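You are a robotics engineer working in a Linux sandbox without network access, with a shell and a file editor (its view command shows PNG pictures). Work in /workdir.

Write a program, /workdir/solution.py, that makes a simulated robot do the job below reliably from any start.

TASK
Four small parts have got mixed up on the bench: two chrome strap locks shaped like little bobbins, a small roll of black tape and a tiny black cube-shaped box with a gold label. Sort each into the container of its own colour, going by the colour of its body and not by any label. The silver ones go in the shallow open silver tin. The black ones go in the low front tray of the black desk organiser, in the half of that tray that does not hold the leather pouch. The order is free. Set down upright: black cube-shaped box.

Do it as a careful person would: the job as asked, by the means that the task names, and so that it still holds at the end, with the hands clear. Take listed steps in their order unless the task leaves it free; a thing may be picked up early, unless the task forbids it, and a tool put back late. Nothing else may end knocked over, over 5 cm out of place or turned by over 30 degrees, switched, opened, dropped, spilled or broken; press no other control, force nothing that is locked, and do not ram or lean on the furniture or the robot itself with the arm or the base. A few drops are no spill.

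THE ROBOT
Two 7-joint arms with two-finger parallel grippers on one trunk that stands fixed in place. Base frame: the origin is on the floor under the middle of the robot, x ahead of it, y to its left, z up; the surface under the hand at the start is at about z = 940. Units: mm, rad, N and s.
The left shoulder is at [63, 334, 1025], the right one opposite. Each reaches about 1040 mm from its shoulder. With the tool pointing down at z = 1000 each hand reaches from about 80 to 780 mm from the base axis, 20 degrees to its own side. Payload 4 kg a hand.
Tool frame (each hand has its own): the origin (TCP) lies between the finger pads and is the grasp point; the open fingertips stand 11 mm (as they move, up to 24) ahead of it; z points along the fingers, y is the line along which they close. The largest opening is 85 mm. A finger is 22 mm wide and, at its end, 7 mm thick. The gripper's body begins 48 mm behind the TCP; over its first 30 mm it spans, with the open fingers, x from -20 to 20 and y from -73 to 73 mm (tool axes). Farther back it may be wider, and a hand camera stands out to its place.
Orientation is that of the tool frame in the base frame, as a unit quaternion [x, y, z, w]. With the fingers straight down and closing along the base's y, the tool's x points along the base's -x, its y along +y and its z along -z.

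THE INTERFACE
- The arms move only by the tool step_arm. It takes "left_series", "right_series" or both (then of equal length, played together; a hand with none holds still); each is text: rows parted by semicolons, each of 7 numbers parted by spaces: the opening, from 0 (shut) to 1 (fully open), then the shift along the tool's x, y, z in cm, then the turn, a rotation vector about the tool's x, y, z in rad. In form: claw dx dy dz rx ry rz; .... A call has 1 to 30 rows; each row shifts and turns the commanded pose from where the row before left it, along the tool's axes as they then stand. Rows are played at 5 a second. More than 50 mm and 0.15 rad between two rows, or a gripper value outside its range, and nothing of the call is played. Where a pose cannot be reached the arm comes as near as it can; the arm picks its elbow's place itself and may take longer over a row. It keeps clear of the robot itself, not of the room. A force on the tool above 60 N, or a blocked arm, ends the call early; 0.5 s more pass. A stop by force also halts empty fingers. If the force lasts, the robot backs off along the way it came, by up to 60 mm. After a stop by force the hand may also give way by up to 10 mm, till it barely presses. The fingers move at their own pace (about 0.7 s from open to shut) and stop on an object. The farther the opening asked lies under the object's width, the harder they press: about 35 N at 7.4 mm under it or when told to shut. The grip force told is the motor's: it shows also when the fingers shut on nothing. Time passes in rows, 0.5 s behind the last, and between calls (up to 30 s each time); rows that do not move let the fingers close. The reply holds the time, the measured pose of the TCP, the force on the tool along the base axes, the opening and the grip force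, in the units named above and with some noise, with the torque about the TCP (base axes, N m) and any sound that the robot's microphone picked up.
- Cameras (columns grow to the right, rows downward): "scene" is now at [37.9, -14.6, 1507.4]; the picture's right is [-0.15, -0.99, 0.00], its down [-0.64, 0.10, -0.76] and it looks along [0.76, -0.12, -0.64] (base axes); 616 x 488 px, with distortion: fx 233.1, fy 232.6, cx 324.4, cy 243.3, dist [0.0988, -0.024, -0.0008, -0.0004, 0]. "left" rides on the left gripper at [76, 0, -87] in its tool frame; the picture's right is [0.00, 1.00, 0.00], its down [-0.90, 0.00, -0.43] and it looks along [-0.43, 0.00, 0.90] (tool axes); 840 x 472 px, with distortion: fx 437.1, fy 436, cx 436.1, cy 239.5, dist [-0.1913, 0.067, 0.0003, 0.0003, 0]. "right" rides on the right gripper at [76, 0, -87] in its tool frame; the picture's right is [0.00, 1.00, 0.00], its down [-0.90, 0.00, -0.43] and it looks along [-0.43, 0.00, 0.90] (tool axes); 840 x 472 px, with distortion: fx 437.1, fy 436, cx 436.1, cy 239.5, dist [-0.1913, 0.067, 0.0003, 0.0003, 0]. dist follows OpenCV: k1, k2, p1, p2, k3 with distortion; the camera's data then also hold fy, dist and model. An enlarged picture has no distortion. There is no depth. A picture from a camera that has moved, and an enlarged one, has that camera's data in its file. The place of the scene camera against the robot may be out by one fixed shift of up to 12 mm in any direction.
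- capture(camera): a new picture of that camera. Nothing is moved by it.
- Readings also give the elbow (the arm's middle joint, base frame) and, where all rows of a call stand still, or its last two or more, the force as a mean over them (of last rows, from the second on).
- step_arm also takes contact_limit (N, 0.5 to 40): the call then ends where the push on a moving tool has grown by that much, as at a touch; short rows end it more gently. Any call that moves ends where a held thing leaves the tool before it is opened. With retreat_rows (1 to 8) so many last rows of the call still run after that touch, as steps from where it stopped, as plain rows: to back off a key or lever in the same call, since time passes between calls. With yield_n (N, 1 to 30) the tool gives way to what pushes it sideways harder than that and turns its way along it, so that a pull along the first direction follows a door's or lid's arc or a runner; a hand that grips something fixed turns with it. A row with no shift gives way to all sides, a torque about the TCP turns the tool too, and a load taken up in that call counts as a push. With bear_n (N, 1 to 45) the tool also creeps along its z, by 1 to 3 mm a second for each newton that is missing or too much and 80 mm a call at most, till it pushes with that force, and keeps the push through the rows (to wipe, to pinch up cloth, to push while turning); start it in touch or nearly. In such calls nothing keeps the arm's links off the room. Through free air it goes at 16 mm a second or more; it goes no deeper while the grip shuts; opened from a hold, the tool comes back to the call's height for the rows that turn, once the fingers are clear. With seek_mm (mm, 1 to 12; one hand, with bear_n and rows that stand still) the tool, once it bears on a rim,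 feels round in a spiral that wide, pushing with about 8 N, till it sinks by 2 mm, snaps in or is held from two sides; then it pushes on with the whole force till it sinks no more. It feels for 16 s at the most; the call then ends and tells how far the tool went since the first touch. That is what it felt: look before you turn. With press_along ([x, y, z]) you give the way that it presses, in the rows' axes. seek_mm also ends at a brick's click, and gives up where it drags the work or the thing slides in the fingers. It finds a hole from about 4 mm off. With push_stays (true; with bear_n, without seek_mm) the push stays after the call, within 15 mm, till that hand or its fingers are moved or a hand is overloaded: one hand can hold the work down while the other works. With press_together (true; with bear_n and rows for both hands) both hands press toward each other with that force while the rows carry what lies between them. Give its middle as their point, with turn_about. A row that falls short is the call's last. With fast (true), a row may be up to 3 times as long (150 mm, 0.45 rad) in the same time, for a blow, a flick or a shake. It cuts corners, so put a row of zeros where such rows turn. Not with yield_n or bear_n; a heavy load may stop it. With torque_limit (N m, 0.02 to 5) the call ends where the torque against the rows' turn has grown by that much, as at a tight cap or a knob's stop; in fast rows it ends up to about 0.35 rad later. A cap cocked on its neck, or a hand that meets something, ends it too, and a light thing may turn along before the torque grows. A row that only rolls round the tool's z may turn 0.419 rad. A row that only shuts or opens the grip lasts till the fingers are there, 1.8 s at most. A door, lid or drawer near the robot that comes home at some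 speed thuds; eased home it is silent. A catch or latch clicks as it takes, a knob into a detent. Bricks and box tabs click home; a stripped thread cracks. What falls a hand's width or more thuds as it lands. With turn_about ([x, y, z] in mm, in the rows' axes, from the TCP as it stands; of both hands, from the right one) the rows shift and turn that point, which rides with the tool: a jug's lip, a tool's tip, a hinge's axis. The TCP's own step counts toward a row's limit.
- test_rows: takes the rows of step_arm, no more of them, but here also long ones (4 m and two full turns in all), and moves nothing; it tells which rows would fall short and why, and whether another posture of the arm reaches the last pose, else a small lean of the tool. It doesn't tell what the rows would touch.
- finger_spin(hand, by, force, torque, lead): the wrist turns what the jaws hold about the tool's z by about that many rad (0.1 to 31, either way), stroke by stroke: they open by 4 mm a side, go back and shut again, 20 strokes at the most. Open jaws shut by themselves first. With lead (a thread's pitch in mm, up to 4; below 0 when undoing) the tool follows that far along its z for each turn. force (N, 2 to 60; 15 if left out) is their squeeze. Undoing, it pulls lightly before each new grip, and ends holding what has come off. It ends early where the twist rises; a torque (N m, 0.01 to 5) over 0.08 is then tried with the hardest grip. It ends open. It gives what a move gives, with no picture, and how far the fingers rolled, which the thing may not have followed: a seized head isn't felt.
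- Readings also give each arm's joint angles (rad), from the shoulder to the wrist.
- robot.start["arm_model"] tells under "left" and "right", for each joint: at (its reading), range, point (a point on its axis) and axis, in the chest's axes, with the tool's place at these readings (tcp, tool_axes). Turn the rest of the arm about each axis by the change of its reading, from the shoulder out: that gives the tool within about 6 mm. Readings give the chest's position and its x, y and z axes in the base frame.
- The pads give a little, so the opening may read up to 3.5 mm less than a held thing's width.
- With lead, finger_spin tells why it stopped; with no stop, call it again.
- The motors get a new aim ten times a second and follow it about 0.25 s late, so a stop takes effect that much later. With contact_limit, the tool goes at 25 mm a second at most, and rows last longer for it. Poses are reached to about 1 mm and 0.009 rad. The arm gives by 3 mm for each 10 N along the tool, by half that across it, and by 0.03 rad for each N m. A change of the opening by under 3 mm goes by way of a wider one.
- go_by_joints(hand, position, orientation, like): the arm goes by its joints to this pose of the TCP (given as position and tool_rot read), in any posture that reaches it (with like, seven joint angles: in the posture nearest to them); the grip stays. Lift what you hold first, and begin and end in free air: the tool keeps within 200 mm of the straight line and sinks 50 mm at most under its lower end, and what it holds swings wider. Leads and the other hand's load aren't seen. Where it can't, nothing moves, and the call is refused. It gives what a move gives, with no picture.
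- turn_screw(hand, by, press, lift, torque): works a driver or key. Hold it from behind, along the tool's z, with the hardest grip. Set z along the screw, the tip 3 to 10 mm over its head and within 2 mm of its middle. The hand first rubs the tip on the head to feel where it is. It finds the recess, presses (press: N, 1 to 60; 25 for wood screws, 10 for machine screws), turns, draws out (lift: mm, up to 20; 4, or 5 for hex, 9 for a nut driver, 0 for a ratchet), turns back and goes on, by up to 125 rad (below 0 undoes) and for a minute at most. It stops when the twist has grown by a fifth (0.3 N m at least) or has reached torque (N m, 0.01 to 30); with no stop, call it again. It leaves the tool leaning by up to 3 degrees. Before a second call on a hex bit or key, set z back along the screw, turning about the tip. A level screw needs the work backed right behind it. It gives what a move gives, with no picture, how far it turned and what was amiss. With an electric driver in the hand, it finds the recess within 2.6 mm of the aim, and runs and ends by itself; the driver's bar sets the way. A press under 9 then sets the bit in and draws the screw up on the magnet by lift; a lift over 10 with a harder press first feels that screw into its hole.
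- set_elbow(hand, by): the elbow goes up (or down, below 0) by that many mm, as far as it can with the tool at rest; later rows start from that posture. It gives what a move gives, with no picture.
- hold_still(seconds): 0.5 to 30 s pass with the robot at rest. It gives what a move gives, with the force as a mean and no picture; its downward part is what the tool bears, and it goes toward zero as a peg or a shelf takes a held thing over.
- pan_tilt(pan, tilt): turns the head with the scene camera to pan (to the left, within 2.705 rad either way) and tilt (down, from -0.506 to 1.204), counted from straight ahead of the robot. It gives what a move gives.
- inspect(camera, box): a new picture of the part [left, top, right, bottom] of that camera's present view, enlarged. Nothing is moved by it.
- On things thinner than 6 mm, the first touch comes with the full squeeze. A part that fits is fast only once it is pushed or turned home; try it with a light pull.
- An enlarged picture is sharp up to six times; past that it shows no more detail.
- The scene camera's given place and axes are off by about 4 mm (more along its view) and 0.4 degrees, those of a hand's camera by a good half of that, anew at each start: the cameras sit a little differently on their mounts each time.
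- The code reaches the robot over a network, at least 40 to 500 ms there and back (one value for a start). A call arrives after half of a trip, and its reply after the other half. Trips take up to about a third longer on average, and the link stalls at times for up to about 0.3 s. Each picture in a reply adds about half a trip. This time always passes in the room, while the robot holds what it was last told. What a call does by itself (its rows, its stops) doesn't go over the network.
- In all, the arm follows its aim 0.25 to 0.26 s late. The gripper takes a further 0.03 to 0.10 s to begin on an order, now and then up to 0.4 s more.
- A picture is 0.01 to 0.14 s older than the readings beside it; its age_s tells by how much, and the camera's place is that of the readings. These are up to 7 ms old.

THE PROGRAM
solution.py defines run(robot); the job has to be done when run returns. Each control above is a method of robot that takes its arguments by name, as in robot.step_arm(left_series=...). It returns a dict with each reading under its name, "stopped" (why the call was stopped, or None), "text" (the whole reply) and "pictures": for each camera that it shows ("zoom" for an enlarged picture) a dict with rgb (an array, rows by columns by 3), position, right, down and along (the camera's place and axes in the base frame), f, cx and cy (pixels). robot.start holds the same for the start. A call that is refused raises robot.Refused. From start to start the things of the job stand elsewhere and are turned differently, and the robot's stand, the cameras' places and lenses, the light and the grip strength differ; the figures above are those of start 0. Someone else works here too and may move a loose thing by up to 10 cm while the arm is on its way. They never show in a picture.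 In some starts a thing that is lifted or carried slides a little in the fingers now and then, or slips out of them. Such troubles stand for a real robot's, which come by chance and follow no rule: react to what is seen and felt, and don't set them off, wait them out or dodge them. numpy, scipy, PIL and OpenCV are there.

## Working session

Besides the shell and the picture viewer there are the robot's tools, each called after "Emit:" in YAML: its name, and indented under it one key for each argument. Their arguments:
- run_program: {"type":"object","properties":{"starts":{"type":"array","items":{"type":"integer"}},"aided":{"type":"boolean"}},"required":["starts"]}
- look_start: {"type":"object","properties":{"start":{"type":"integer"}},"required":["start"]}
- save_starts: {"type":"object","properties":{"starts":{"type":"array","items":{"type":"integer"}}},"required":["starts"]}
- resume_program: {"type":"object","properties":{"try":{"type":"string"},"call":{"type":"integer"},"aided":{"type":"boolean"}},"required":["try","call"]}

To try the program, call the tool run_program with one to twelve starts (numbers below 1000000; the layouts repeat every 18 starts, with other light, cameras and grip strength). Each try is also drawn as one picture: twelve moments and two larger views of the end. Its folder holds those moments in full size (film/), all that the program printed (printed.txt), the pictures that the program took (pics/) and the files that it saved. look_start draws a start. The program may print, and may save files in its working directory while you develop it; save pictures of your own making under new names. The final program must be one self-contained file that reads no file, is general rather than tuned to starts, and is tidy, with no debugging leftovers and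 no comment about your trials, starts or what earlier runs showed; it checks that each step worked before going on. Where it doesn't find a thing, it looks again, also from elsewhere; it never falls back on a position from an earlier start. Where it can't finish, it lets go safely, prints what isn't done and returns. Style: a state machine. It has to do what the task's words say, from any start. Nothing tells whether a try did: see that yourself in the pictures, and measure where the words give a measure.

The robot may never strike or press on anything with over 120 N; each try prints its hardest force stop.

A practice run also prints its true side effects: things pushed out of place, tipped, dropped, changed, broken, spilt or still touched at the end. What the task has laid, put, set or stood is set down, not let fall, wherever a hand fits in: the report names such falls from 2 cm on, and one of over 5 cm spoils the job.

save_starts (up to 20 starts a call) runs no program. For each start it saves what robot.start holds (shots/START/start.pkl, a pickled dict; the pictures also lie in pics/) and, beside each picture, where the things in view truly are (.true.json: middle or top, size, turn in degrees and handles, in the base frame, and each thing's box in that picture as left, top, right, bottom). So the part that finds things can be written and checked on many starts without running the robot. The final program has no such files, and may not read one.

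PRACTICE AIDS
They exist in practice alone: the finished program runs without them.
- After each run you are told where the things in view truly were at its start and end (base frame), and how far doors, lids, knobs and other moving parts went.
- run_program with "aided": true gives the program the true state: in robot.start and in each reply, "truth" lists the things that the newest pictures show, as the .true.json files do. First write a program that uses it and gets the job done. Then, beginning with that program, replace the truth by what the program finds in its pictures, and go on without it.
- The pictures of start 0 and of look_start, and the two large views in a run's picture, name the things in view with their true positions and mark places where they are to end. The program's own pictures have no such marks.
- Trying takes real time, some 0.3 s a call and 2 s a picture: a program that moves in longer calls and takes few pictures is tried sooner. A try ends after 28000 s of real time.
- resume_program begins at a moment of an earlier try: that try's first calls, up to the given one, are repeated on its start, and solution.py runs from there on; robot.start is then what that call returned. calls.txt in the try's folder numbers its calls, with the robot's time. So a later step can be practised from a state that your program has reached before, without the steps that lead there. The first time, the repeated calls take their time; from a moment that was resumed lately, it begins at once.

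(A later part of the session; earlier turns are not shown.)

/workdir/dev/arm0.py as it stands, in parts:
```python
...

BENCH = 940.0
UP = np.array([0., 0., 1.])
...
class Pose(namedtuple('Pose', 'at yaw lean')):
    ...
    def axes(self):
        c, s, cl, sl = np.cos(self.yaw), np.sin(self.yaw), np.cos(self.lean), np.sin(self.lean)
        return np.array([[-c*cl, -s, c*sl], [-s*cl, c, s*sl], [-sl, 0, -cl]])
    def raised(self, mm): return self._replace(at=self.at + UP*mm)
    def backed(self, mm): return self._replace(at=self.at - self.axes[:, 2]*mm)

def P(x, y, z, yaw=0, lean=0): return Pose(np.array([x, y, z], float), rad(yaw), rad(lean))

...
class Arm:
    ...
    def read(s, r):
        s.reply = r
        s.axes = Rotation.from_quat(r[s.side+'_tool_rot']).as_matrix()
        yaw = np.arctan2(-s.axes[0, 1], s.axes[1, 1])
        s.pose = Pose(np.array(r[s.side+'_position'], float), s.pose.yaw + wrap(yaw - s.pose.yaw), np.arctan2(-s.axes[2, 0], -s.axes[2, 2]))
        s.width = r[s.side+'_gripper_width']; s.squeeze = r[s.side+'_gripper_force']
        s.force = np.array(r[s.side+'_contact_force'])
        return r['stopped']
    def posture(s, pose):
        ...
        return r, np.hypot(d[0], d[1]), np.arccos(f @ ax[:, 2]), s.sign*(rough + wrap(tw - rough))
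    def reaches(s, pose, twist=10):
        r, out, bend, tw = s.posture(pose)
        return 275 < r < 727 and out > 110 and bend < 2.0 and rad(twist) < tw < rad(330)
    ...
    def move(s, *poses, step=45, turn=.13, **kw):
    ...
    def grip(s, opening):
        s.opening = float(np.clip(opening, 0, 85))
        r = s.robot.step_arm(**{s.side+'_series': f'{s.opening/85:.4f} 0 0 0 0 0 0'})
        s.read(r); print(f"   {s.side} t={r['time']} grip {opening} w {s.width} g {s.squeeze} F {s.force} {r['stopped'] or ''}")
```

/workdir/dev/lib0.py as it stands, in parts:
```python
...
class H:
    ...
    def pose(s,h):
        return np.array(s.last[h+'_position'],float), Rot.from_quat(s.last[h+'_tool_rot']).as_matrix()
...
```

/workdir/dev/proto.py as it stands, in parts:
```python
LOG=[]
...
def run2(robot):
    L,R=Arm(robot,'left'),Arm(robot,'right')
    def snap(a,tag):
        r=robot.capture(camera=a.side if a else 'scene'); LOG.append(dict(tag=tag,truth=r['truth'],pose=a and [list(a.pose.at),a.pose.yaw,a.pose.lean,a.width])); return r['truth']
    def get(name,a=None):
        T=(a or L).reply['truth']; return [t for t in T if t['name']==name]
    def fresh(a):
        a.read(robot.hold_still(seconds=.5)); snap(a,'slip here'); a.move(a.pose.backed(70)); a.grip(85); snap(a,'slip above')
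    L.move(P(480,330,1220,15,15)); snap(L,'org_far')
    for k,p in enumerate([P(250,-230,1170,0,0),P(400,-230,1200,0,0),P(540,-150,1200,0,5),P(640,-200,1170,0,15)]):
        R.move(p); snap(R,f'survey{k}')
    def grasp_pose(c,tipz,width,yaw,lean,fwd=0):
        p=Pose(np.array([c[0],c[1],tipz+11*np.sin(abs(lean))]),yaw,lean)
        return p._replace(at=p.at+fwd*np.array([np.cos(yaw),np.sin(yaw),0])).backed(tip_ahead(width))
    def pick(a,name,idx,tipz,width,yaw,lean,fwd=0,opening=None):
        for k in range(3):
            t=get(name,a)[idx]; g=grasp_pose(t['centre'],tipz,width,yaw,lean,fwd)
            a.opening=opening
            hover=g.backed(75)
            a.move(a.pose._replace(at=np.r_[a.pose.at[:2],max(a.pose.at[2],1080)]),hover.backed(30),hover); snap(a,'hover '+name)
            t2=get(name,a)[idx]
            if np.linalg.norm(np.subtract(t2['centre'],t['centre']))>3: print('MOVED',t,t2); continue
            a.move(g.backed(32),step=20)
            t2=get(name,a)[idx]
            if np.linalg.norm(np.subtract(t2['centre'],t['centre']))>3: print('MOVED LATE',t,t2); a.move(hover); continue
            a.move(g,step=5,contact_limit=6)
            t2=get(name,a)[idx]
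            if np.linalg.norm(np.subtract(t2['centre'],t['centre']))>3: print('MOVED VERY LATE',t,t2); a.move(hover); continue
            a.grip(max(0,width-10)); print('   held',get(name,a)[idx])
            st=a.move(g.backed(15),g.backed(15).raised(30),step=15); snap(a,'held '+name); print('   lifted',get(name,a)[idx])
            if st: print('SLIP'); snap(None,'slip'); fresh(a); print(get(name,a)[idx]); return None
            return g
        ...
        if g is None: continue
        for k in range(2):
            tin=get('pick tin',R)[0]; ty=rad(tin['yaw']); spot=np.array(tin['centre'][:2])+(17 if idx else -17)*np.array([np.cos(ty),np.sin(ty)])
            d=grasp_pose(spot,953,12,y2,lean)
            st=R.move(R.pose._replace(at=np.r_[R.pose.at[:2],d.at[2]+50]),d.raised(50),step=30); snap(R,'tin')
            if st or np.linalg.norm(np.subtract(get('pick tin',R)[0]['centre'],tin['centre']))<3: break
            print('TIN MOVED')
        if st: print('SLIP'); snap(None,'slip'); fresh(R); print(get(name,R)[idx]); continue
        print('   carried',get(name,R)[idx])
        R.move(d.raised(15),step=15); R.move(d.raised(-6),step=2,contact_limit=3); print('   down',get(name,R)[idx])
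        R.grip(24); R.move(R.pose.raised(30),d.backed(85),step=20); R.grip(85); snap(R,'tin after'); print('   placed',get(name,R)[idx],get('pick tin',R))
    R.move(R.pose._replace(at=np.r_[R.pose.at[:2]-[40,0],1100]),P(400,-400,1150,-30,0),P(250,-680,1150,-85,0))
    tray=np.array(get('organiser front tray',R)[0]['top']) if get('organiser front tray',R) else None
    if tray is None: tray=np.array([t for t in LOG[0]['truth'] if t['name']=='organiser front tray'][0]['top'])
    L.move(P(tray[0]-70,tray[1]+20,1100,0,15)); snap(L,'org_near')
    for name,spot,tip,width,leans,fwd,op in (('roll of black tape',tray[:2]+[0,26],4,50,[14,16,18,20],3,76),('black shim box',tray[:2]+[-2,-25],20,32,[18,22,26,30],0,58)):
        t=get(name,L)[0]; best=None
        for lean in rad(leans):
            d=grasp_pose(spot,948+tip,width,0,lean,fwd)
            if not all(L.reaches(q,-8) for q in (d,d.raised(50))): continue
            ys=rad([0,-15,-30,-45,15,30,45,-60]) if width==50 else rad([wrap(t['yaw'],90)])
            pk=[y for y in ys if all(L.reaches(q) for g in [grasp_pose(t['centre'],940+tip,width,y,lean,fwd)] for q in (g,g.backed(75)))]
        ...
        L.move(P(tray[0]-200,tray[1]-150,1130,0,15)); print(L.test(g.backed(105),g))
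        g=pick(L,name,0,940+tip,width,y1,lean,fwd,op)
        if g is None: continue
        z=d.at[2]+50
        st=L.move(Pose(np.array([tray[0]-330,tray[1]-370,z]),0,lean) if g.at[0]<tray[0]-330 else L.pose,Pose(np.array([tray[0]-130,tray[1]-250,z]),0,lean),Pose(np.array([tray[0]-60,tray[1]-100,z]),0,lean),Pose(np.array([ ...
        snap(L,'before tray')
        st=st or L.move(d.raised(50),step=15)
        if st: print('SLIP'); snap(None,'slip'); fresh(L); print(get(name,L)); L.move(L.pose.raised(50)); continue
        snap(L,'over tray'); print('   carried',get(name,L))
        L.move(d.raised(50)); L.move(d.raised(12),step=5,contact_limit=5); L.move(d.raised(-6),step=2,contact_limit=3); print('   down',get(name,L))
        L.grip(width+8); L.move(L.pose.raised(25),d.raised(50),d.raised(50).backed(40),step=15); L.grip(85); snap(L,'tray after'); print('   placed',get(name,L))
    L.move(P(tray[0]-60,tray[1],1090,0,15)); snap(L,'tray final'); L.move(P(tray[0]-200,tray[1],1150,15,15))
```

```bash
cd /workdir; python3 - <<'E'
s=open('dev/arm0.py').read()
s=s.replace("BENCH = 940.0","""import builtins
_LOG=open('log.txt','w')
def print(*a): builtins.print(*a,file=_LOG,flush=True)
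BENCH = 940.0""")
s=s.replace("""    def reaches(s""","""    def joints(s, pose):
        d = pose.at - s.hand*pose.axes[:, 2] - s.shoulder
        r, out, bend, tw = s.posture(pose)
        a = np.arccos(np.clip((s.upper**2 + r*r - s.fore**2)/(2*s.upper*r), -1, 1))
        e = np.arccos(np.clip((r*r - s.upper**2 - s.fore**2)/(2*s.upper*s.fore), -1, 1))
        return np.array([-s.sign*np.arctan2(d[1], d[0]), np.arctan2(out, d[2]) - a, 0, e, 0, bend, np.clip(np.pi - tw, -3.04, 3.04)])
    def jump(s, pose):
        q0=s.reply[s.side+'_joint angles']
        try:
            r = s.robot.go_by_joints(hand=s.side, position=pose.at.tolist(), orientation=Rotation.from_matrix(pose.axes).as_quat().tolist(), like=s.joints(pose).tolist())
        except s.robot.Refused as e:
            print('JUMP REFUSED', e); return s.move(pose)
        s.pose = pose; s.read(r); s.aim = (s.pose.at, s.axes)
        print(f"   JUMP {s.side} t={r['time']} from {np.round(q0,2)} like {np.round(s.joints(pose),2)} got {np.round(r[s.side+'_joint angles'],2)} err {np.round(s.pose.at-pose.at,1)} w {s.width} {r['stopped']}")
    def reaches(s""")
open('dev/arm0.py','w').write(s)
s=open('dev/proto.py').read()
s=s.replace("L.move(P(480,330,1220,15,15))","L.jump(P(480,330,1220,15,15))")
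s=s.replace("[P(250,-230,1170,0,0),P(400,-230,1200,0,0),P(540,-150,1200,0,5),P(640,-200,1170,0,15)]","[P(270,-230,1170,0,-8),P(420,-200,1200,0,0),P(560,-150,1180,0,5),P(640,-170,1150,0,17)]")
s=s.replace("R.move(p); snap(R,f'survey{k}')","(R.move if k else R.jump)(p); snap(R,f'survey{k}')")
s=s.replace("a.move(g.backed(32),step=20)\n","a.move(g.backed(30),step=20); snap(a,'near '+name)\n")
s=s.replace("            a.grip(max(0,width-10)); print('   held',get(name,a)[idx])","            a.grip(max(0,width-10)); print('   held',get(name,a)[idx]); inhand(a,name,idx)")
s=s.replace("print('   lifted',get(name,a)[idx])","print('   lifted',get(name,a)[idx]); inhand(a,name,idx)")
s=s.replace("print('   carried',get(name,R)[idx])","print('   carried',get(name,R)[idx]); inhand(R,name,idx)")
s=s.replace("print('   carried',get(name,L))","print('   carried',get(name,L)); inhand(L,name,0)")
s=s.replace("    def fresh(a):","""    def inhand(a,name,idx):
        T=get(name,a)
        if T: print('INHAND',name,np.round(a.axes.T@(np.array(T[idx]['centre'])-a.pose.at),0),T[idx].get('tilt'),a.width,a.reply['time'])
    def fresh(a):""")
s=s.replace("R.move(d.raised(15),step=15);","R.move(d.raised(22),step=15); snap(R,'tin near');")
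s=s.replace("    if tray is None: tray=np.array([t for t in LOG[0]['truth'] if t['name']=='organiser front tray'][0]['top'])","    if tray is None: tray=np.array([t for t in robot.start['truth'] if t['name']=='black shim box'][0]['centre'])+[296,480,-15]")
s=s.replace("R.move(R.pose._replace(at=np.r_[R.pose.at[:2]-[40,0],1100]),P(400,-400,1150,-30,0),P(250,-680,1150,-85,0))","R.move(R.pose._replace(at=np.r_[R.pose.at[:2]-[40,0],1100]),P(420,-300,1150,-15,0)); R.jump(P(250,-680,1170,-85,0))")
s=s.replace("L.move(d.raised(50)); L.move(d.raised(12)","L.move(d.raised(12)")
open('dev/proto.py','w').write(s)
E
cat dev/arm0.py dev/proto.py > solution.py
```

```text
(no output)
```

Emit:
run_program:
  starts: [10,11,12,13,14,15,16,17,21,22]
  aided: true

```text
start 10: the program ran to its end; ended at 158 s after 91 calls; force stops 0; side effects: none; picture: runs/007_start10/film.png
truly, at the start (base frame, mm): chrome strap lock middle [556.0, -17.0, 952.0], turned -10.0 degrees; pick tin middle [706.0, 11.0, 950.0], turned 54.0 degrees; chrome strap lock middle [234.0, -140.0, 952.0], turned 171.0 degrees; roll of black tape middle [316.0, -222.0, 949.0], turned 147.0 degrees; organiser front tray top [766.0, 310.0, 944.0], turned 0.0 degrees; black shim box middle [470.0, -170.0, 959.0], turned 0.0 degrees; seventh string fine tuner middle [368.0, 188.0, 1011.0], turned to -0.0 degrees (shut -900.0, open 900.0); sixth string fine tuner middle [378.0, 187.0, 1010.0], turned to -0.0 degrees (shut -900.0, open 900.0); fifth string fine tuner middle [389.0, 186.0, 1010.0], turned to -0.0 degrees (shut -900.0, open 900.0); fourth string fine tuner middle [399.0, 185.0, 1010.0], turned to -0.0 degrees (shut -900.0, open 900.0); third string fine tuner middle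 [410.0, 184.0, 1010.0], turned to -0.0 degrees (shut -900.0, open 900.0); second string fine tuner middle [420.0, 182.0, 1010.0], turned to -0.0 degrees (shut -900.0, open 900.0); first string fine tuner middle [431.0, 181.0, 1011.0], turned to -0.0 degrees (shut -900.0, open 900.0); floating bridge middle [401.0, 207.0, 1002.0], turned to 0.0 degrees (shut 0.0, open 11.0); strap button middle [393.0, 108.0, 966.0], turned to -0.0 degrees (shut 0.0, open 360.0); tremolo arm middle [506.0, 222.0, 1040.0], turned to 0.1 degrees (shut 0.0, open -100.0)
truly, at the end (base frame, mm): chrome strap lock middle [696.0, -3.0, 956.0], turned -10.0 degrees; pick tin middle [706.0, 11.0, 950.0], turned 54.0 degrees; chrome strap lock middle [715.0, 25.0, 956.0], turned 156.0 degrees; roll of black tape middle [768.0, 336.0, 957.0], turned 147.0 degrees; organiser front tray top [766.0, 310.0, 944.0], turned 0.0 degrees; black shim box middle [764.0, 284.0, 967.0], turned 0.0 degrees; tremolo arm middle [506.0, 222.0, 1040.0], turned to 0.1 degrees (shut 0.0, open -100.0); guitar volume knob middle [485.0, 214.0, 1009.0], turned to 0.0 degrees (shut 0.0, open 300.0); guitar tone knob middle [519.0, 168.0, 1004.0], turned to 300.0 degrees (shut 0.0, open 300.0); electric guitar middle [427.0, 596.0, 1024.0], turned -4.0 degrees; black cross screwdriver middle [659.0, 385.0, 954.0], turned 78.0 degrees; bronze hex key middle [712.0, 384.0, 966.0], turned -128.0 degrees; floating bridge middle [401.0, 207.0, 1002.0], turned to 0.0 degrees (shut 0.0, open 11.0); black shim box lid middle [764.0, 284.0, 989.0], turned 0.0 degrees; black pliers middle [695.0, 206.0, 945.0], turned -90.0 degrees; small clear bag middle [714.0, 390.0, 945.0], turned 0.0 degrees
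truly, parts that move: seventh string fine tuner turns from -900 (shut) to 900 (open) degrees: -0 at the start, -0 to -0 on the way, -0 at the end; sixth string fine tuner turns from -900 (shut) to 900 (open) degrees: -0 at the start, -0 to -0 on the way, -0 at the end; fifth string fine tuner turns from -900 (shut) to 900 (open) degrees: -0 at the start, -0 to -0 on the way, -0 at the end; fourth string fine tuner turns from -900 (shut) to 900 (open) degrees: -0 at the start, -0 to -0 on the way, -0 at the end; third string fine tuner turns from -900 (shut) to 900 (open) degrees: -0 at the start, -0 to -0 on the way, -0 at the end; second string fine tuner turns from -900 (shut) to 900 (open) degrees: -0 at the start, -0 to -0 on the way, -0 at the end; first string fine tuner turns from -900 (shut) to 900 (open) degrees: -0 at the start, -0 to -0 on the way, -0 at the end; floating bridge turns from 0 (shut) to 11 (open) degrees: 0 at the start, 0 to 0 on the way, 0 at the end

start 11: the program ran to its end; ended at 150 s after 91 calls; force stops 0; side effects: none; picture: runs/007_start11/film.png
truly, at the start (base frame, mm): chrome strap lock middle [577.0, -47.0, 952.0], turned 122.0 degrees; pick tin middle [658.0, -55.0, 950.0], turned 63.0 degrees; chrome strap lock middle [271.0, -205.0, 952.0], turned 16.0 degrees; roll of black tape middle [260.0, -92.0, 949.0], turned -12.0 degrees; organiser front tray top [766.0, 260.0, 944.0], turned 0.0 degrees; black shim box middle [470.0, -220.0, 959.0], turned 0.0 degrees; seventh string fine tuner middle [368.0, 138.0, 1011.0], turned to -0.0 degrees (shut -900.0, open 900.0); sixth string fine tuner middle [378.0, 137.0, 1010.0], turned to -0.0 degrees (shut -900.0, open 900.0); fifth string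 fine tuner middle [389.0, 136.0, 1010.0], turned to -0.0 degrees (shut -900.0, open 900.0); fourth string fine tuner middle [399.0, 135.0, 1010.0], turned to -0.0 degrees (shut -900.0, open 900.0); third string fine tuner middle [410.0, 134.0, 1010.0], turned to -0.0 degrees (shut -900.0, open 900.0); second string fine tuner middle [420.0, 132.0, 1010.0], turned to -0.0 degrees (shut -900.0, open 900.0); first string fine tuner middle [431.0, 131.0, 1011.0], turned to -0.0 degrees (shut -900.0, open 900.0); floating bridge middle [401.0, 157.0, 1002.0], turned to 0.0 degrees (shut 0.0, open 11.0); strap button middle [393.0, 58.0, 966.0], turned to -0.0 degrees (shut 0.0, open 360.0); tremolo arm middle [506.0, 172.0, 1040.0], turned to 0.1 degrees (shut 0.0, open -100.0)
truly, at the end (base frame, mm): chrome strap lock middle [650.0, -71.0, 956.0], turned 107.0 degrees; pick tin middle [658.0, -56.0, 950.0], turned 63.0 degrees; chrome strap lock middle [665.0, -41.0, 956.0], turned 17.0 degrees; roll of black tape middle [766.0, 286.0, 957.0], turned -11.0 degrees; organiser front tray top [766.0, 260.0, 944.0], turned 0.0 degrees; black shim box middle [765.0, 234.0, 967.0], turned -1.0 degrees; tremolo arm middle [506.0, 172.0, 1040.0], turned to 0.1 degrees (shut 0.0, open -100.0); pickup switch middle [513.0, 192.0, 1014.0], turned to 30.0 degrees (shut -30.0, open 30.0); guitar volume knob middle [485.0, 164.0, 1009.0], turned to 0.0 degrees (shut 0.0, open 300.0); guitar tone knob middle [519.0, 118.0, 1004.0], turned to 300.0 degrees (shut 0.0, open 300.0); electric guitar middle [427.0, 546.0, 1024.0], turned -4.0 degrees; black cross screwdriver middle [659.0, 335.0, 954.0], turned 78.0 degrees; floating bridge middle [401.0, 157.0, 1002.0], turned to 0.0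 degrees (shut 0.0, open 11.0); bronze hex key middle [712.0, 334.0, 966.0], turned -128.0 degrees; fourth string fine tuner middle [399.0, 135.0, 1010.0], turned to -0.0 degrees (shut -900.0, open 900.0); black shim box lid middle [765.0, 234.0, 989.0], turned -1.0 degrees
truly, parts that move: seventh string fine tuner turns from -900 (shut) to 900 (open) degrees: -0 at the start, -0 to -0 on the way, -0 at the end; sixth string fine tuner turns from -900 (shut) to 900 (open) degrees: -0 at the start, -0 to -0 on the way, -0 at the end; fifth string fine tuner turns from -900 (shut) to 900 (open) degrees: -0 at the start, -0 to -0 on the way, -0 at the end; fourth string fine tuner turns from -900 (shut) to 900 (open) degrees: -0 at the start, -0 to -0 on the way, -0 at the end; third string fine tuner turns from -900 (shut) to 900 (open) degrees: -0 at the start, -0 to -0 on the way, -0 at the end; second string fine tuner turns from -900 (shut) to 900 (open) degrees: -0 at the start, -0 to -0 on the way, -0 at the end; first string fine tuner turns from -900 (shut) to 900 (open) degrees: -0 at the start, -0 to -0 on the way, -0 at the end; floating bridge turns from 0 (shut) to 11 (open) degrees: 0 at the start, 0 to 0 on the way, 0 at the end

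start 12: the program crashed; ended at 53 s after 48 calls; force stops 0; side effects: none; picture: runs/007_start12/film.png
truly, at the start (base frame, mm): chrome strap lock middle [302.0, -96.0, 952.0], turned 20.0 degrees; pick tin middle [699.0, -64.0, 950.0], turned 11.0 degrees; chrome strap lock middle [366.0, -86.0, 952.0], turned 25.0 degrees; roll of black tape middle [300.0, -181.0, 949.0], turned -89.0 degrees; black shim box middle [520.0, -220.0, 959.0], turned 0.0 degrees; seventh string fine tuner middle [418.0, 138.0, 1011.0], turned to -0.0 degrees (shut -900.0, open 900.0); sixth string fine tuner middle [428.0, 137.0, 1010.0], turned to -0.0 degrees (shut -900.0, open 900.0); fifth string fine tuner middle [439.0, 136.0, 1010.0], turned to -0.0 degrees (shut -900.0, open 900.0); fourth string fine tuner middle [449.0, 135.0, 1010.0], turned to -0.0 degrees (shut -900.0, open 900.0); third string fine tuner middle [460.0, 134.0, 1010.0], turned to -0.0 degrees (shut -900.0, open 900.0); second string fine tuner middle [470.0, 132.0, 1010.0], turned to -0.0 degrees (shut -900.0, open 900.0); first string fine tuner middle [481.0, 131.0, 1011.0], turned to -0.0 degrees (shut -900.0, open 900.0); floating bridge middle [451.0, 157.0, 1002.0], turned to 0.0 degrees (shut 0.0, open 11.0); strap button middle [443.0, 58.0, 966.0], turned to -0.0 degrees (shut 0.0, open 360.0); strap button screw middle [443.0, 56.0, 965.0], turned to 0.0 degrees (shut 0.0, open 720.0); pale green cloth middle [342.0, 41.0, 949.0], its own corners [[354.0, 79.0, 945.0], [390.0, 48.0, 965.0], [334.0, -10.0, 943.0], [290.0, 36.0, 946.0]], 98% lying open
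truly, at the end (base frame, mm): chrome strap lock middle [682.0, -67.0, 956.0], turned -11.0 degrees; pick tin middle [699.0, -64.0, 950.0], turned 11.0 degrees; chrome strap lock middle [383.0, -107.0, 948.0], turned -133.0 degrees; roll of black tape middle [300.0, -181.0, 949.0], turned -89.0 degrees; organiser front tray top [816.0, 260.0, 944.0], turned 0.0 degrees; black shim box middle [520.0, -220.0, 959.0], turned 0.0 degrees; purple block battery middle [580.0, -120.0, 948.0], turned 20.0 degrees; black shim box lid middle [520.0, -220.0, 981.0], turned 0.0 degrees; ribbed cream cloth middle [449.0, 28.0, 949.0], its own corners [[390.0, 70.0, 956.0], [528.0, 36.0, 947.0], [506.0, -26.0, 945.0], [370.0, 25.0, 946.0]], 92% lying open; strap button screw middle [443.0, 56.0, 965.0], turned to 0.0 degrees (shut 0.0, open 720.0); strap button middle [443.0, 58.0, 966.0], turned to -0.0 degrees (shut 0.0, open 360.0); electric guitar middle [477.0, 546.0, 1024.0], turned -4.0 degrees; tuner input socket middle [638.0, -220.0, 958.0], turned to 0.0 degrees (shut 0.0, open 360.0); guitar tone knob middle [569.0, 118.0, 1004.0], turned to 300.0 degrees (shut 0.0, open 300.0); high b string middle [494.0, 492.0, 1055.0], slid to -0.0 (shut 0.0, open 3.0); third string middle [486.0, 493.0, 1055.0], slid to -0.0 (shut 0.0, open 3.0)
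truly, parts that move: seventh string fine tuner turns from -900 (shut) to 900 (open) degrees: -0 at the start, -0 to -0 on the way, -0 at the end; sixth string fine tuner turns from -900 (shut) to 900 (open) degrees: -0 at the start, -0 to -0 on the way, -0 at the end; fifth string fine tuner turns from -900 (shut) to 900 (open) degrees: -0 at the start, -0 to -0 on the way, -0 at the end; fourth string fine tuner turns from -900 (shut) to 900 (open) degrees: -0 at the start, -0 to -0 on the way, -0 at the end; third string fine tuner turns from -900 (shut) to 900 (open) degrees: -0 at the start, -0 to -0 on the way, -0 at the end; second string fine tuner turns from -900 (shut) to 900 (open) degrees: -0 at the start, -0 to -0 on the way, -0 at the end; first string fine tuner turns from -900 (shut) to 900 (open) degrees: -0 at the start, -0 to -0 on the way, -0 at the end; floating bridge turns from 0 (shut) to 11 (open) degrees: 0 at the start, 0 to 0 on the way, 0 at the end
Traceback (most recent call last):
  File "solution.py", line 104, in run
    try: run2(robot)
         ~~~~^^^^^^^
  File "solution.py", line 159, in run2
    if st: print('SLIP'); snap(None,'slip'); fresh(R); print(get(name,R)[idx]); continue
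                                                             ~~~~~~~~~~~^^^^^
IndexError: list index out of range

start 13: the program ran to its end; ended at 138 s after 91 calls; force stops 0; side effects: none; picture: runs/007_start13/film.png
truly, at the start (base frame, mm): chrome strap lock middle [508.0, 34.0, 952.0], turned 116.0 degrees; pick tin middle [692.0, -1.0, 950.0], turned -42.0 degrees; chrome strap lock middle [430.0, -177.0, 952.0], turned -104.0 degrees; roll of black tape middle [318.0, -187.0, 949.0], turned -64.0 degrees; organiser front tray top [766.0, 310.0, 944.0], turned 0.0 degrees; black shim box middle [470.0, -170.0, 959.0], turned 0.0 degrees; black shim box lid middle [470.0, -170.0, 981.0], turned 0.0 degrees; seventh string fine tuner middle [368.0, 188.0, 1011.0], turned to -0.0 degrees (shut -900.0, open 900.0); sixth string fine tuner middle [378.0, 187.0, 1010.0], turned to -0.0 degrees (shut -900.0, open 900.0); fifth string fine tuner middle [389.0, 186.0, 1010.0], turned to -0.0 degrees (shut -900.0, open 900.0); fourth string fine tuner middle [399.0, 185.0, 1010.0], turned to -0.0 degrees (shut -900.0, open 900.0); third string fine tuner middle [410.0, 184.0, 1010.0], turned to -0.0 degrees (shut -900.0, open 900.0); second string fine tuner middle [420.0, 182.0, 1010.0], turned to -0.0 degrees (shut -900.0, open 900.0); first string fine tuner middle [431.0, 181.0, 1011.0], turned to -0.0 degrees (shut -900.0, open 900.0); floating bridge middle [401.0, 207.0, 1002.0], turned to 0.0 degrees (shut 0.0, open 11.0); tremolo arm middle [506.0, 222.0, 1040.0], turned to 0.1 degrees (shut 0.0, open -100.0)
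truly, at the end (base frame, mm): chrome strap lock middle [678.0, 11.0, 956.0], turned 101.0 degrees; pick tin middle [691.0, 0.0, 950.0], turned -42.0 degrees; chrome strap lock middle [705.0, -12.0, 956.0], turned -104.0 degrees; roll of black tape middle [765.0, 336.0, 957.0], turned -63.0 degrees; organiser front tray top [766.0, 310.0, 944.0], turned 0.0 degrees; black shim box middle [764.0, 285.0, 967.0], turned 0.0 degrees; tremolo arm middle [506.0, 222.0, 1040.0], turned to 0.1 degrees (shut 0.0, open -100.0); guitar volume knob middle [485.0, 214.0, 1009.0], turned to 0.0 degrees (shut 0.0, open 300.0); guitar tone knob middle [519.0, 168.0, 1004.0], turned to 300.0 degrees (shut 0.0, open 300.0); electric guitar middle [427.0, 596.0, 1024.0], turned -4.0 degrees; black cross screwdriver middle [659.0, 385.0, 954.0], turned 78.0 degrees; bronze hex key middle [712.0, 384.0, 966.0], turned -128.0 degrees; floating bridge middle [401.0, 207.0, 1002.0], turned to 0.0 degrees (shut 0.0, open 11.0); black shim box lid middle [764.0, 285.0, 989.0], turned 0.0 degrees; black pliers middle [695.0, 206.0, 945.0], turned -90.0 degrees; small clear bag middle [714.0, 390.0, 945.0], turned 0.0 degrees
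truly, parts that move: seventh string fine tuner turns from -900 (shut) to 900 (open) degrees: -0 at the start, -0 to -0 on the way, -0 at the end; sixth string fine tuner turns from -900 (shut) to 900 (open) degrees: -0 at the start, -0 to -0 on the way, -0 at the end; fifth string fine tuner turns from -900 (shut) to 900 (open) degrees: -0 at the start, -0 to -0 on the way, -0 at the end; fourth string fine tuner turns from -900 (shut) to 900 (open) degrees: -0 at the start, -0 to -0 on the way, -0 at the end; third string fine tuner turns from -900 (shut) to 900 (open) degrees: -0 at the start, -0 to -0 on the way, -0 at the end; second string fine tuner turns from -900 (shut) to 900 (open) degrees: -0 at the start, -0 to -0 on the way, -0 at the end; first string fine tuner turns from -900 (shut) to 900 (open) degrees: -0 at the start, -0 to -0 on the way, -0 at the end; floating bridge turns from 0 (shut) to 11 (open) degrees: 0 at the start, 0 to 0 on the way, 0 at the end

start 14: the program ran to its end; ended at 129 s after 91 calls; force stops 0; side effects: none; picture: runs/007_start14/film.png
truly, at the start (base frame, mm): chrome strap lock middle [403.0, -239.0, 952.0], turned -163.0 degrees; pick tin middle [663.0, -77.0, 950.0], turned 0.0 degrees; chrome strap lock middle [195.0, -139.0, 952.0], turned -59.0 degrees; roll of black tape middle [373.0, -96.0, 949.0], turned -141.0 degrees; organiser front tray top [766.0, 260.0, 944.0], turned 0.0 degrees; black shim box middle [470.0, -220.0, 959.0], turned 0.0 degrees; seventh string fine tuner middle [368.0, 138.0, 1011.0], turned to -0.0 degrees (shut -900.0, open 900.0); sixth string fine tuner middle [378.0, 137.0, 1010.0], turned to -0.0 degrees (shut -900.0, open 900.0); fifth string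 fine tuner middle [389.0, 136.0, 1010.0], turned to -0.0 degrees (shut -900.0, open 900.0); fourth string fine tuner middle [399.0, 135.0, 1010.0], turned to -0.0 degrees (shut -900.0, open 900.0); third string fine tuner middle [410.0, 134.0, 1010.0], turned to -0.0 degrees (shut -900.0, open 900.0); second string fine tuner middle [420.0, 132.0, 1010.0], turned to -0.0 degrees (shut -900.0, open 900.0); first string fine tuner middle [431.0, 131.0, 1011.0], turned to -0.0 degrees (shut -900.0, open 900.0); floating bridge middle [401.0, 157.0, 1002.0], turned to 0.0 degrees (shut 0.0, open 11.0); tremolo arm middle [506.0, 172.0, 1040.0], turned to 0.1 degrees (shut 0.0, open -100.0); guitar volume knob middle [485.0, 164.0, 1009.0], turned to 0.0 degrees (shut 0.0, open 300.0)
truly, at the end (base frame, mm): chrome strap lock middle [647.0, -77.0, 956.0], turned -164.0 degrees; pick tin middle [663.0, -77.0, 950.0], turned 0.0 degrees; chrome strap lock middle [681.0, -77.0, 956.0], turned -104.0 degrees; roll of black tape middle [766.0, 285.0, 957.0], turned -141.0 degrees; organiser front tray top [766.0, 260.0, 944.0], turned 0.0 degrees; black shim box middle [762.0, 235.0, 967.0], turned 0.0 degrees; tremolo arm middle [506.0, 172.0, 1040.0], turned to 0.1 degrees (shut 0.0, open -100.0); guitar volume knob middle [485.0, 164.0, 1009.0], turned to 0.0 degrees (shut 0.0, open 300.0); guitar tone knob middle [519.0, 118.0, 1004.0], turned to 300.0 degrees (shut 0.0, open 300.0); electric guitar middle [427.0, 546.0, 1024.0], turned -4.0 degrees; black cross screwdriver middle [659.0, 335.0, 954.0], turned 78.0 degrees; floating bridge middle [401.0, 157.0, 1002.0], turned to 0.0 degrees (shut 0.0, open 11.0); bronze hex key middle [712.0, 334.0, 966.0], turned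 -128.0 degrees; black shim box lid middle [762.0, 235.0, 989.0], turned 0.0 degrees; black pliers middle [695.0, 156.0, 945.0], turned -90.0 degrees; small clear bag middle [714.0, 340.0, 945.0], turned 0.0 degrees
truly, parts that move: seventh string fine tuner turns from -900 (shut) to 900 (open) degrees: -0 at the start, -0 to -0 on the way, -0 at the end; sixth string fine tuner turns from -900 (shut) to 900 (open) degrees: -0 at the start, -0 to -0 on the way, -0 at the end; fifth string fine tuner turns from -900 (shut) to 900 (open) degrees: -0 at the start, -0 to -0 on the way, -0 at the end; fourth string fine tuner turns from -900 (shut) to 900 (open) degrees: -0 at the start, -0 to -0 on the way, -0 at the end; third string fine tuner turns from -900 (shut) to 900 (open) degrees: -0 at the start, -0 to -0 on the way, -0 at the end; second string fine tuner turns from -900 (shut) to 900 (open) degrees: -0 at the start, -0 to -0 on the way, -0 at the end; first string fine tuner turns from -900 (shut) to 900 (open) degrees: -0 at the start, -0 to -0 on the way, -0 at the end; floating bridge turns from 0 (shut) to 11 (open) degrees: 0 at the start, 0 to 0 on the way, 0 at the end

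start 15: the program ran to its end; ended at 143 s after 91 calls; force stops 0; side effects: none; picture: runs/007_start15/film.png
truly, at the start (base frame, mm): chrome strap lock middle [439.0, -156.0, 952.0], turned 11.0 degrees; pick tin middle [818.0, -269.0, 950.0], turned 103.0 degrees; chrome strap lock middle [471.0, -299.0, 952.0], turned -176.0 degrees; roll of black tape middle [355.0, -359.0, 949.0], turned 20.0 degrees; organiser front tray top [816.0, 210.0, 944.0], turned 0.0 degrees; black shim box middle [520.0, -270.0, 959.0], turned 0.0 degrees; second string fine tuner middle [470.0, 82.0, 1010.0], turned to -0.0 degrees (shut -900.0, open 900.0); first string fine tuner middle [481.0, 81.0, 1011.0], turned to -0.0 degrees (shut -900.0, open 900.0); third string fine tuner middle [460.0, 84.0, 1010.0], turned to -0.0 degrees (shut -900.0, open 900.0); fourth string fine tuner middle [449.0, 85.0, 1010.0], turned to -0.0 degrees (shut -900.0, open 900.0); fifth string fine tuner middle [439.0, 86.0, 1010.0], turned to -0.0 degrees (shut -900.0, open 900.0); sixth string fine tuner middle [428.0, 87.0, 1010.0], turned to -0.0 degrees (shut -900.0, open 900.0); seventh string fine tuner middle [418.0, 88.0, 1011.0], turned to -0.0 degrees (shut -900.0, open 900.0); floating bridge middle [451.0, 107.0, 1002.0], turned to 0.0 degrees (shut 0.0, open 11.0); tremolo arm middle [556.0, 122.0, 1040.0], turned to 0.1 degrees (shut 0.0, open -100.0); guitar volume knob middle [535.0, 114.0, 1009.0], turned to 0.0 degrees (shut 0.0, open 300.0)
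truly, at the end (base frame, mm): chrome strap lock middle [823.0, -286.0, 956.0], turned -20.0 degrees; pick tin middle [818.0, -268.0, 950.0], turned 103.0 degrees; chrome strap lock middle [814.0, -251.0, 956.0], turned -178.0 degrees; roll of black tape middle [817.0, 235.0, 957.0], turned 64.0 degrees; organiser front tray top [816.0, 210.0, 944.0], turned 0.0 degrees; black shim box middle [814.0, 184.0, 967.0], turned 0.0 degrees; tremolo arm middle [556.0, 122.0, 1040.0], turned to 0.1 degrees (shut 0.0, open -100.0); pickup switch middle [563.0, 142.0, 1014.0], turned to 30.0 degrees (shut -30.0, open 30.0); guitar volume knob middle [535.0, 114.0, 1009.0], turned to 0.0 degrees (shut 0.0, open 300.0); guitar tone knob middle [569.0, 68.0, 1004.0], turned to 300.0 degrees (shut 0.0, open 300.0); electric guitar middle [477.0, 496.0, 1024.0], turned -4.0 degrees; black cross screwdriver middle [709.0, 285.0, 954.0], turned 78.0 degrees; floating bridge middle [451.0, 107.0, 1002.0], turned to 0.0 degrees (shut 0.0, open 11.0); bronze hex key middle [762.0, 284.0, 966.0], turned -128.0 degrees; black shim box lid middle [814.0, 184.0, 989.0], turned 0.0 degrees; black pliers middle [745.0, 106.0, 945.0], turned -90.0 degrees
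truly, parts that move: second string fine tuner turns from -900 (shut) to 900 (open) degrees: -0 at the start, -0 to -0 on the way, -0 at the end; first string fine tuner turns from -900 (shut) to 900 (open) degrees: -0 at the start, -0 to -0 on the way, -0 at the end; third string fine tuner turns from -900 (shut) to 900 (open) degrees: -0 at the start, -0 to -0 on the way, -0 at the end; fourth string fine tuner turns from -900 (shut) to 900 (open) degrees: -0 at the start, -0 to -0 on the way, -0 at the end; fifth string fine tuner turns from -900 (shut) to 900 (open) degrees: -0 at the start, -0 to -0 on the way, -0 at the end; sixth string fine tuner turns from -900 (shut) to 900 (open) degrees: -0 at the start, -0 to -0 on the way, -0 at the end; seventh string fine tuner turns from -900 (shut) to 900 (open) degrees: -0 at the start, -0 to -0 on the way, -0 at the end; floating bridge turns from 0 (shut) to 11 (open) degrees: 0 at the start, 0 to 0 on the way, 0 at the end

start 16: the program ran to its end; ended at 124 s after 96 calls; force stops 0; side effects: none; picture: runs/007_start16/film.png
truly, at the start (base frame, mm): chrome strap lock middle [346.0, -187.0, 952.0], turned 35.0 degrees; pick tin middle [828.0, -145.0, 950.0], turned -82.0 degrees; chrome strap lock middle [388.0, -321.0, 952.0], turned 41.0 degrees; roll of black tape middle [298.0, -110.0, 949.0], turned -92.0 degrees; organiser front tray top [816.0, 260.0, 944.0], turned 0.0 degrees; black shim box middle [520.0, -220.0, 959.0], turned 0.0 degrees; seventh string fine tuner middle [418.0, 138.0, 1011.0], turned to -0.0 degrees (shut -900.0, open 900.0); sixth string fine tuner middle [428.0, 137.0, 1010.0], turned to -0.0 degrees (shut -900.0, open 900.0); fifth string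 fine tuner middle [439.0, 136.0, 1010.0], turned to -0.0 degrees (shut -900.0, open 900.0); fourth string fine tuner middle [449.0, 135.0, 1010.0], turned to -0.0 degrees (shut -900.0, open 900.0); third string fine tuner middle [460.0, 134.0, 1010.0], turned to -0.0 degrees (shut -900.0, open 900.0); second string fine tuner middle [470.0, 132.0, 1010.0], turned to -0.0 degrees (shut -900.0, open 900.0); first string fine tuner middle [481.0, 131.0, 1011.0], turned to -0.0 degrees (shut -900.0, open 900.0); floating bridge middle [451.0, 157.0, 1002.0], turned to 0.0 degrees (shut 0.0, open 11.0); strap button middle [443.0, 58.0, 966.0], turned to -0.0 degrees (shut 0.0, open 360.0); strap button screw middle [443.0, 56.0, 965.0], turned to 0.0 degrees (shut 0.0, open 720.0)
truly, at the end (base frame, mm): chrome strap lock middle [825.0, -128.0, 956.0], turned 19.0 degrees; pick tin middle [828.0, -145.0, 950.0], turned -82.0 degrees; chrome strap lock middle [827.0, -161.0, 956.0], turned 53.0 degrees; roll of black tape middle [816.0, 285.0, 957.0], turned -92.0 degrees; organiser front tray top [816.0, 260.0, 944.0], turned 0.0 degrees; black shim box middle [814.0, 235.0, 967.0], turned 0.0 degrees; tremolo arm middle [556.0, 172.0, 1040.0], turned to 0.1 degrees (shut 0.0, open -100.0); guitar volume knob middle [535.0, 164.0, 1009.0], turned to 0.0 degrees (shut 0.0, open 300.0); guitar tone knob middle [569.0, 118.0, 1004.0], turned to 300.0 degrees (shut 0.0, open 300.0); electric guitar middle [477.0, 546.0, 1024.0], turned -4.0 degrees; black cross screwdriver middle [709.0, 335.0, 954.0], turned 78.0 degrees; floating bridge middle [451.0, 157.0, 1002.0], turned to 0.0 degrees (shut 0.0, open 11.0); bronze hex key middle [762.0, 334.0, 966.0], turned -128.0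 degrees; black shim box lid middle [814.0, 235.0, 989.0], turned 0.0 degrees; black pliers middle [745.0, 156.0, 945.0], turned -90.0 degrees; small clear bag middle [764.0, 340.0, 945.0], turned 0.0 degrees
truly, parts that move: seventh string fine tuner turns from -900 (shut) to 900 (open) degrees: -0 at the start, -0 to -0 on the way, -0 at the end; sixth string fine tuner turns from -900 (shut) to 900 (open) degrees: -0 at the start, -0 to -0 on the way, -0 at the end; fifth string fine tuner turns from -900 (shut) to 900 (open) degrees: -0 at the start, -0 to -0 on the way, -0 at the end; fourth string fine tuner turns from -900 (shut) to 900 (open) degrees: -0 at the start, -0 to -0 on the way, -0 at the end; third string fine tuner turns from -900 (shut) to 900 (open) degrees: -0 at the start, -0 to -0 on the way, -0 at the end; second string fine tuner turns from -900 (shut) to 900 (open) degrees: -0 at the start, -0 to -0 on the way, -0 at the end; first string fine tuner turns from -900 (shut) to 900 (open) degrees: -0 at the start, -0 to -0 on the way, -0 at the end; floating bridge turns from 0 (shut) to 11 (open) degrees: 0 at the start, 0 to 0 on the way, 0 at the end

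start 17: the program ran to its end; ended at 131 s after 96 calls; force stops 0; side effects: none; picture: runs/007_start17/film.png
truly, at the start (base frame, mm): chrome strap lock middle [547.0, -207.0, 952.0], turned 13.0 degrees; pick tin middle [652.0, -50.0, 950.0], turned -26.0 degrees; chrome strap lock middle [333.0, -340.0, 952.0], turned -168.0 degrees; roll of black tape middle [343.0, -202.0, 949.0], turned -48.0 degrees; organiser front tray top [766.0, 260.0, 944.0], turned 0.0 degrees; black shim box middle [470.0, -220.0, 959.0], turned 0.0 degrees; seventh string fine tuner middle [368.0, 138.0, 1011.0], turned to -0.0 degrees (shut -900.0, open 900.0); sixth string fine tuner middle [378.0, 137.0, 1010.0], turned to -0.0 degrees (shut -900.0, open 900.0); fifth string fine tuner middle [389.0, 136.0, 1010.0], turned to -0.0 degrees (shut -900.0, open 900.0); fourth string fine tuner middle [399.0, 135.0, 1010.0], turned to -0.0 degrees (shut -900.0, open 900.0); third string fine tuner middle [410.0, 134.0, 1010.0], turned to -0.0 degrees (shut -900.0, open 900.0); second string fine tuner middle [420.0, 132.0, 1010.0], turned to -0.0 degrees (shut -900.0, open 900.0); first string fine tuner middle [431.0, 131.0, 1011.0], turned to -0.0 degrees (shut -900.0, open 900.0); floating bridge middle [401.0, 157.0, 1002.0], turned to 0.0 degrees (shut 0.0, open 11.0); strap button middle [393.0, 58.0, 966.0], turned to -0.0 degrees (shut 0.0, open 360.0); tremolo arm middle [506.0, 172.0, 1040.0], turned to 0.1 degrees (shut 0.0, open -100.0)
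truly, at the end (base frame, mm): chrome strap lock middle [634.0, -43.0, 956.0], turned 30.0 degrees; pick tin middle [652.0, -50.0, 950.0], turned -26.0 degrees; chrome strap lock middle [668.0, -57.0, 956.0], turned -138.0 degrees; roll of black tape middle [767.0, 285.0, 957.0], turned -46.0 degrees; organiser front tray top [766.0, 260.0, 944.0], turned 0.0 degrees; black shim box middle [765.0, 236.0, 967.0], turned 0.0 degrees; tremolo arm middle [506.0, 172.0, 1040.0], turned to 0.1 degrees (shut 0.0, open -100.0); guitar volume knob middle [485.0, 164.0, 1009.0], turned to 0.0 degrees (shut 0.0, open 300.0); guitar tone knob middle [519.0, 118.0, 1004.0], turned to 300.0 degrees (shut 0.0, open 300.0); electric guitar middle [427.0, 546.0, 1024.0], turned -4.0 degrees; black cross screwdriver middle [659.0, 335.0, 954.0], turned 78.0 degrees; floating bridge middle [401.0, 157.0, 1002.0], turned to 0.0 degrees (shut 0.0, open 11.0); bronze hex key middle [712.0, 334.0, 966.0], turned -128.0 degrees; black shim box lid middle [765.0, 236.0, 989.0], turned 0.0 degrees; black pliers middle [695.0, 156.0, 945.0], turned -90.0 degrees; small clear bag middle [714.0, 340.0, 945.0], turned 0.0 degrees
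truly, parts that move: seventh string fine tuner turns from -900 (shut) to 900 (open) degrees: -0 at the start, -0 to -0 on the way, -0 at the end; sixth string fine tuner turns from -900 (shut) to 900 (open) degrees: -0 at the start, -0 to -0 on the way, -0 at the end; fifth string fine tuner turns from -900 (shut) to 900 (open) degrees: -0 at the start, -0 to -0 on the way, -0 at the end; fourth string fine tuner turns from -900 (shut) to 900 (open) degrees: -0 at the start, -0 to -0 on the way, -0 at the end; third string fine tuner turns from -900 (shut) to 900 (open) degrees: -0 at the start, -0 to -0 on the way, -0 at the end; second string fine tuner turns from -900 (shut) to 900 (open) degrees: -0 at the start, -0 to -0 on the way, -0 at the end; first string fine tuner turns from -900 (shut) to 900 (open) degrees: -0 at the start, -0 to -0 on the way, -0 at the end; floating bridge turns from 0 (shut) to 11 (open) degrees: 0 at the start, 0 to 0 on the way, 0 at the end

start 21: the program ran to its end; ended at 129 s after 91 calls; force stops 0; side effects: none; picture: runs/007_start21/film.png
truly, at the start (base frame, mm): chrome strap lock middle [540.0, -88.0, 952.0], turned 22.0 degrees; pick tin middle [643.0, -93.0, 950.0], turned -10.0 degrees; chrome strap lock middle [299.0, -390.0, 952.0], turned 159.0 degrees; roll of black tape middle [377.0, -339.0, 949.0], turned -17.0 degrees; organiser front tray top [766.0, 210.0, 944.0], turned 0.0 degrees; black shim box middle [470.0, -270.0, 959.0], turned 0.0 degrees; seventh string fine tuner middle [368.0, 88.0, 1011.0], turned to -0.0 degrees (shut -900.0, open 900.0); sixth string fine tuner middle [378.0, 87.0, 1010.0], turned to -0.0 degrees (shut -900.0, open 900.0); fifth string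 fine tuner middle [389.0, 86.0, 1010.0], turned to -0.0 degrees (shut -900.0, open 900.0); fourth string fine tuner middle [399.0, 85.0, 1010.0], turned to -0.0 degrees (shut -900.0, open 900.0); third string fine tuner middle [410.0, 84.0, 1010.0], turned to -0.0 degrees (shut -900.0, open 900.0); second string fine tuner middle [420.0, 82.0, 1010.0], turned to -0.0 degrees (shut -900.0, open 900.0); first string fine tuner middle [431.0, 81.0, 1011.0], turned to -0.0 degrees (shut -900.0, open 900.0); floating bridge middle [401.0, 107.0, 1002.0], turned to 0.0 degrees (shut 0.0, open 11.0); tremolo arm middle [506.0, 122.0, 1040.0], turned to 0.1 degrees (shut 0.0, open -100.0); guitar volume knob middle [485.0, 114.0, 1009.0], turned to 0.0 degrees (shut 0.0, open 300.0)
truly, at the end (base frame, mm): chrome strap lock middle [627.0, -90.0, 956.0], turned 7.0 degrees; pick tin middle [643.0, -93.0, 950.0], turned -10.0 degrees; chrome strap lock middle [657.0, -97.0, 956.0], turned -166.0 degrees; roll of black tape middle [765.0, 237.0, 957.0], turned 28.0 degrees; organiser front tray top [766.0, 210.0, 944.0], turned 0.0 degrees; black shim box middle [763.0, 186.0, 967.0], turned 0.0 degrees; tremolo arm middle [506.0, 122.0, 1040.0], turned to 0.1 degrees (shut 0.0, open -100.0); pickup switch middle [513.0, 142.0, 1014.0], turned to 30.0 degrees (shut -30.0, open 30.0); guitar volume knob middle [485.0, 114.0, 1009.0], turned to 0.0 degrees (shut 0.0, open 300.0); guitar tone knob middle [519.0, 68.0, 1004.0], turned to 300.0 degrees (shut 0.0, open 300.0); electric guitar middle [427.0, 496.0, 1024.0], turned -4.0 degrees; black cross screwdriver middle [659.0, 285.0, 954.0], turned 78.0 degrees; floating bridge middle [401.0, 107.0, 1002.0], turned to 0.0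 degrees (shut 0.0, open 11.0); third string fine tuner middle [410.0, 84.0, 1010.0], turned to -0.0 degrees (shut -900.0, open 900.0); bronze hex key middle [712.0, 284.0, 966.0], turned -128.0 degrees; black shim box lid middle [763.0, 186.0, 989.0], turned 0.0 degrees
truly, parts that move: seventh string fine tuner turns from -900 (shut) to 900 (open) degrees: -0 at the start, -0 to -0 on the way, -0 at the end; sixth string fine tuner turns from -900 (shut) to 900 (open) degrees: -0 at the start, -0 to -0 on the way, -0 at the end; fifth string fine tuner turns from -900 (shut) to 900 (open) degrees: -0 at the start, -0 to -0 on the way, -0 at the end; fourth string fine tuner turns from -900 (shut) to 900 (open) degrees: -0 at the start, -0 to -0 on the way, -0 at the end; third string fine tuner turns from -900 (shut) to 900 (open) degrees: -0 at the start, -0 to -0 on the way, -0 at the end; second string fine tuner turns from -900 (shut) to 900 (open) degrees: -0 at the start, -0 to -0 on the way, -0 at the end; first string fine tuner turns from -900 (shut) to 900 (open) degrees: -0 at the start, -0 to -0 on the way, -0 at the end; floating bridge turns from 0 (shut) to 11 (open) degrees: 0 at the start, 0 to 0 on the way, 0 at the end

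start 22: the program ran to its end; ended at 131 s after 91 calls; force stops 0; side effects: none; picture: runs/007_start22/film.png
truly, at the start (base frame, mm): chrome strap lock middle [327.0, -174.0, 952.0], turned -146.0 degrees; pick tin middle [644.0, -96.0, 950.0], turned -28.0 degrees; chrome strap lock middle [353.0, -263.0, 952.0], turned -78.0 degrees; roll of black tape middle [255.0, -118.0, 949.0], turned 37.0 degrees; organiser front tray top [716.0, 210.0, 944.0], turned 0.0 degrees; black shim box middle [420.0, -270.0, 959.0], turned 0.0 degrees; tremolo arm middle [456.0, 122.0, 1040.0], turned to 0.1 degrees (shut 0.0, open -100.0); guitar tone knob middle [469.0, 68.0, 1004.0], turned to 300.0 degrees (shut 0.0, open 300.0); guitar volume knob middle [435.0, 114.0, 1009.0], turned to 0.0 degrees (shut 0.0, open 300.0); first string fine tuner middle [381.0, 81.0, 1011.0], turned to -0.0 degrees (shut -900.0, open 900.0); pickup switch middle [463.0, 142.0, 1014.0], turned to 30.0 degrees (shut -30.0, open 30.0); second string fine tuner middle [370.0, 82.0, 1010.0], turned to -0.0 degrees (shut -900.0, open 900.0); third string fine tuner middle [360.0, 84.0, 1010.0], turned to -0.0 degrees (shut -900.0, open 900.0); fourth string fine tuner middle [349.0, 85.0, 1010.0], turned to -0.0 degrees (shut -900.0, open 900.0); floating bridge middle [351.0, 107.0, 1002.0], turned to 0.0 degrees (shut 0.0, open 11.0); black shim box lid middle [420.0, -270.0, 981.0], turned 0.0 degrees
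truly, at the end (base frame, mm): chrome strap lock middle [628.0, -87.0, 956.0], turned -162.0 degrees; pick tin middle [644.0, -96.0, 950.0], turned -28.0 degrees; chrome strap lock middle [659.0, -104.0, 956.0], turned -78.0 degrees; roll of black tape middle [716.0, 236.0, 957.0], turned 37.0 degrees; organiser front tray top [716.0, 210.0, 944.0], turned 0.0 degrees; black shim box middle [716.0, 185.0, 967.0], turned 0.0 degrees; tremolo arm middle [456.0, 122.0, 1040.0], turned to 0.1 degrees (shut 0.0, open -100.0); guitar volume knob middle [435.0, 114.0, 1009.0], turned to 0.0 degrees (shut 0.0, open 300.0); guitar tone knob middle [469.0, 68.0, 1004.0], turned to 300.0 degrees (shut 0.0, open 300.0); electric guitar middle [377.0, 496.0, 1024.0], turned -4.0 degrees; black cross screwdriver middle [609.0, 285.0, 954.0], turned 78.0 degrees; floating bridge middle [351.0, 107.0, 1002.0], turned to 0.0 degrees (shut 0.0, open 11.0); bronze hex key middle [662.0, 284.0, 966.0], turned -128.0 degrees; black shim box lid middle [716.0, 185.0, 989.0], turned 0.0 degrees; black pliers middle [645.0, 106.0, 945.0], turned -90.0 degrees; small clear bag middle [664.0, 290.0, 945.0], turned 0.0 degrees
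truly, parts that move: tremolo arm turns from 0 (shut) to -100 (open) degrees: 0.1 at the start, 0.1 to 0.1 on the way, 0.1 at the end; guitar tone knob turns from 0 (shut) to 300 (open) degrees: 300 at the start, 300 to 300 on the way, 300 at the end; guitar volume knob turns from 0 (shut) to 300 (open) degrees: 0 at the start, 0 to 0 on the way, 0 at the end; first string fine tuner turns from -900 (shut) to 900 (open) degrees: -0 at the start, -0 to -0 on the way, -0 at the end; pickup switch turns from -30 (shut) to 30 (open) degrees: 30 at the start, 30 to 30 on the way, 30 at the end; second string fine tuner turns from -900 (shut) to 900 (open) degrees: -0 at the start, -0 to -0 on the way, -0 at the end; third string fine tuner turns from -900 (shut) to 900 (open) degrees: -0 at the start, -0 to -0 on the way, -0 at the end; fourth string fine tuner turns from -900 (shut) to 900 (open) degrees: -0 at the start, -0 to -0 on the way, -0 at the end
```

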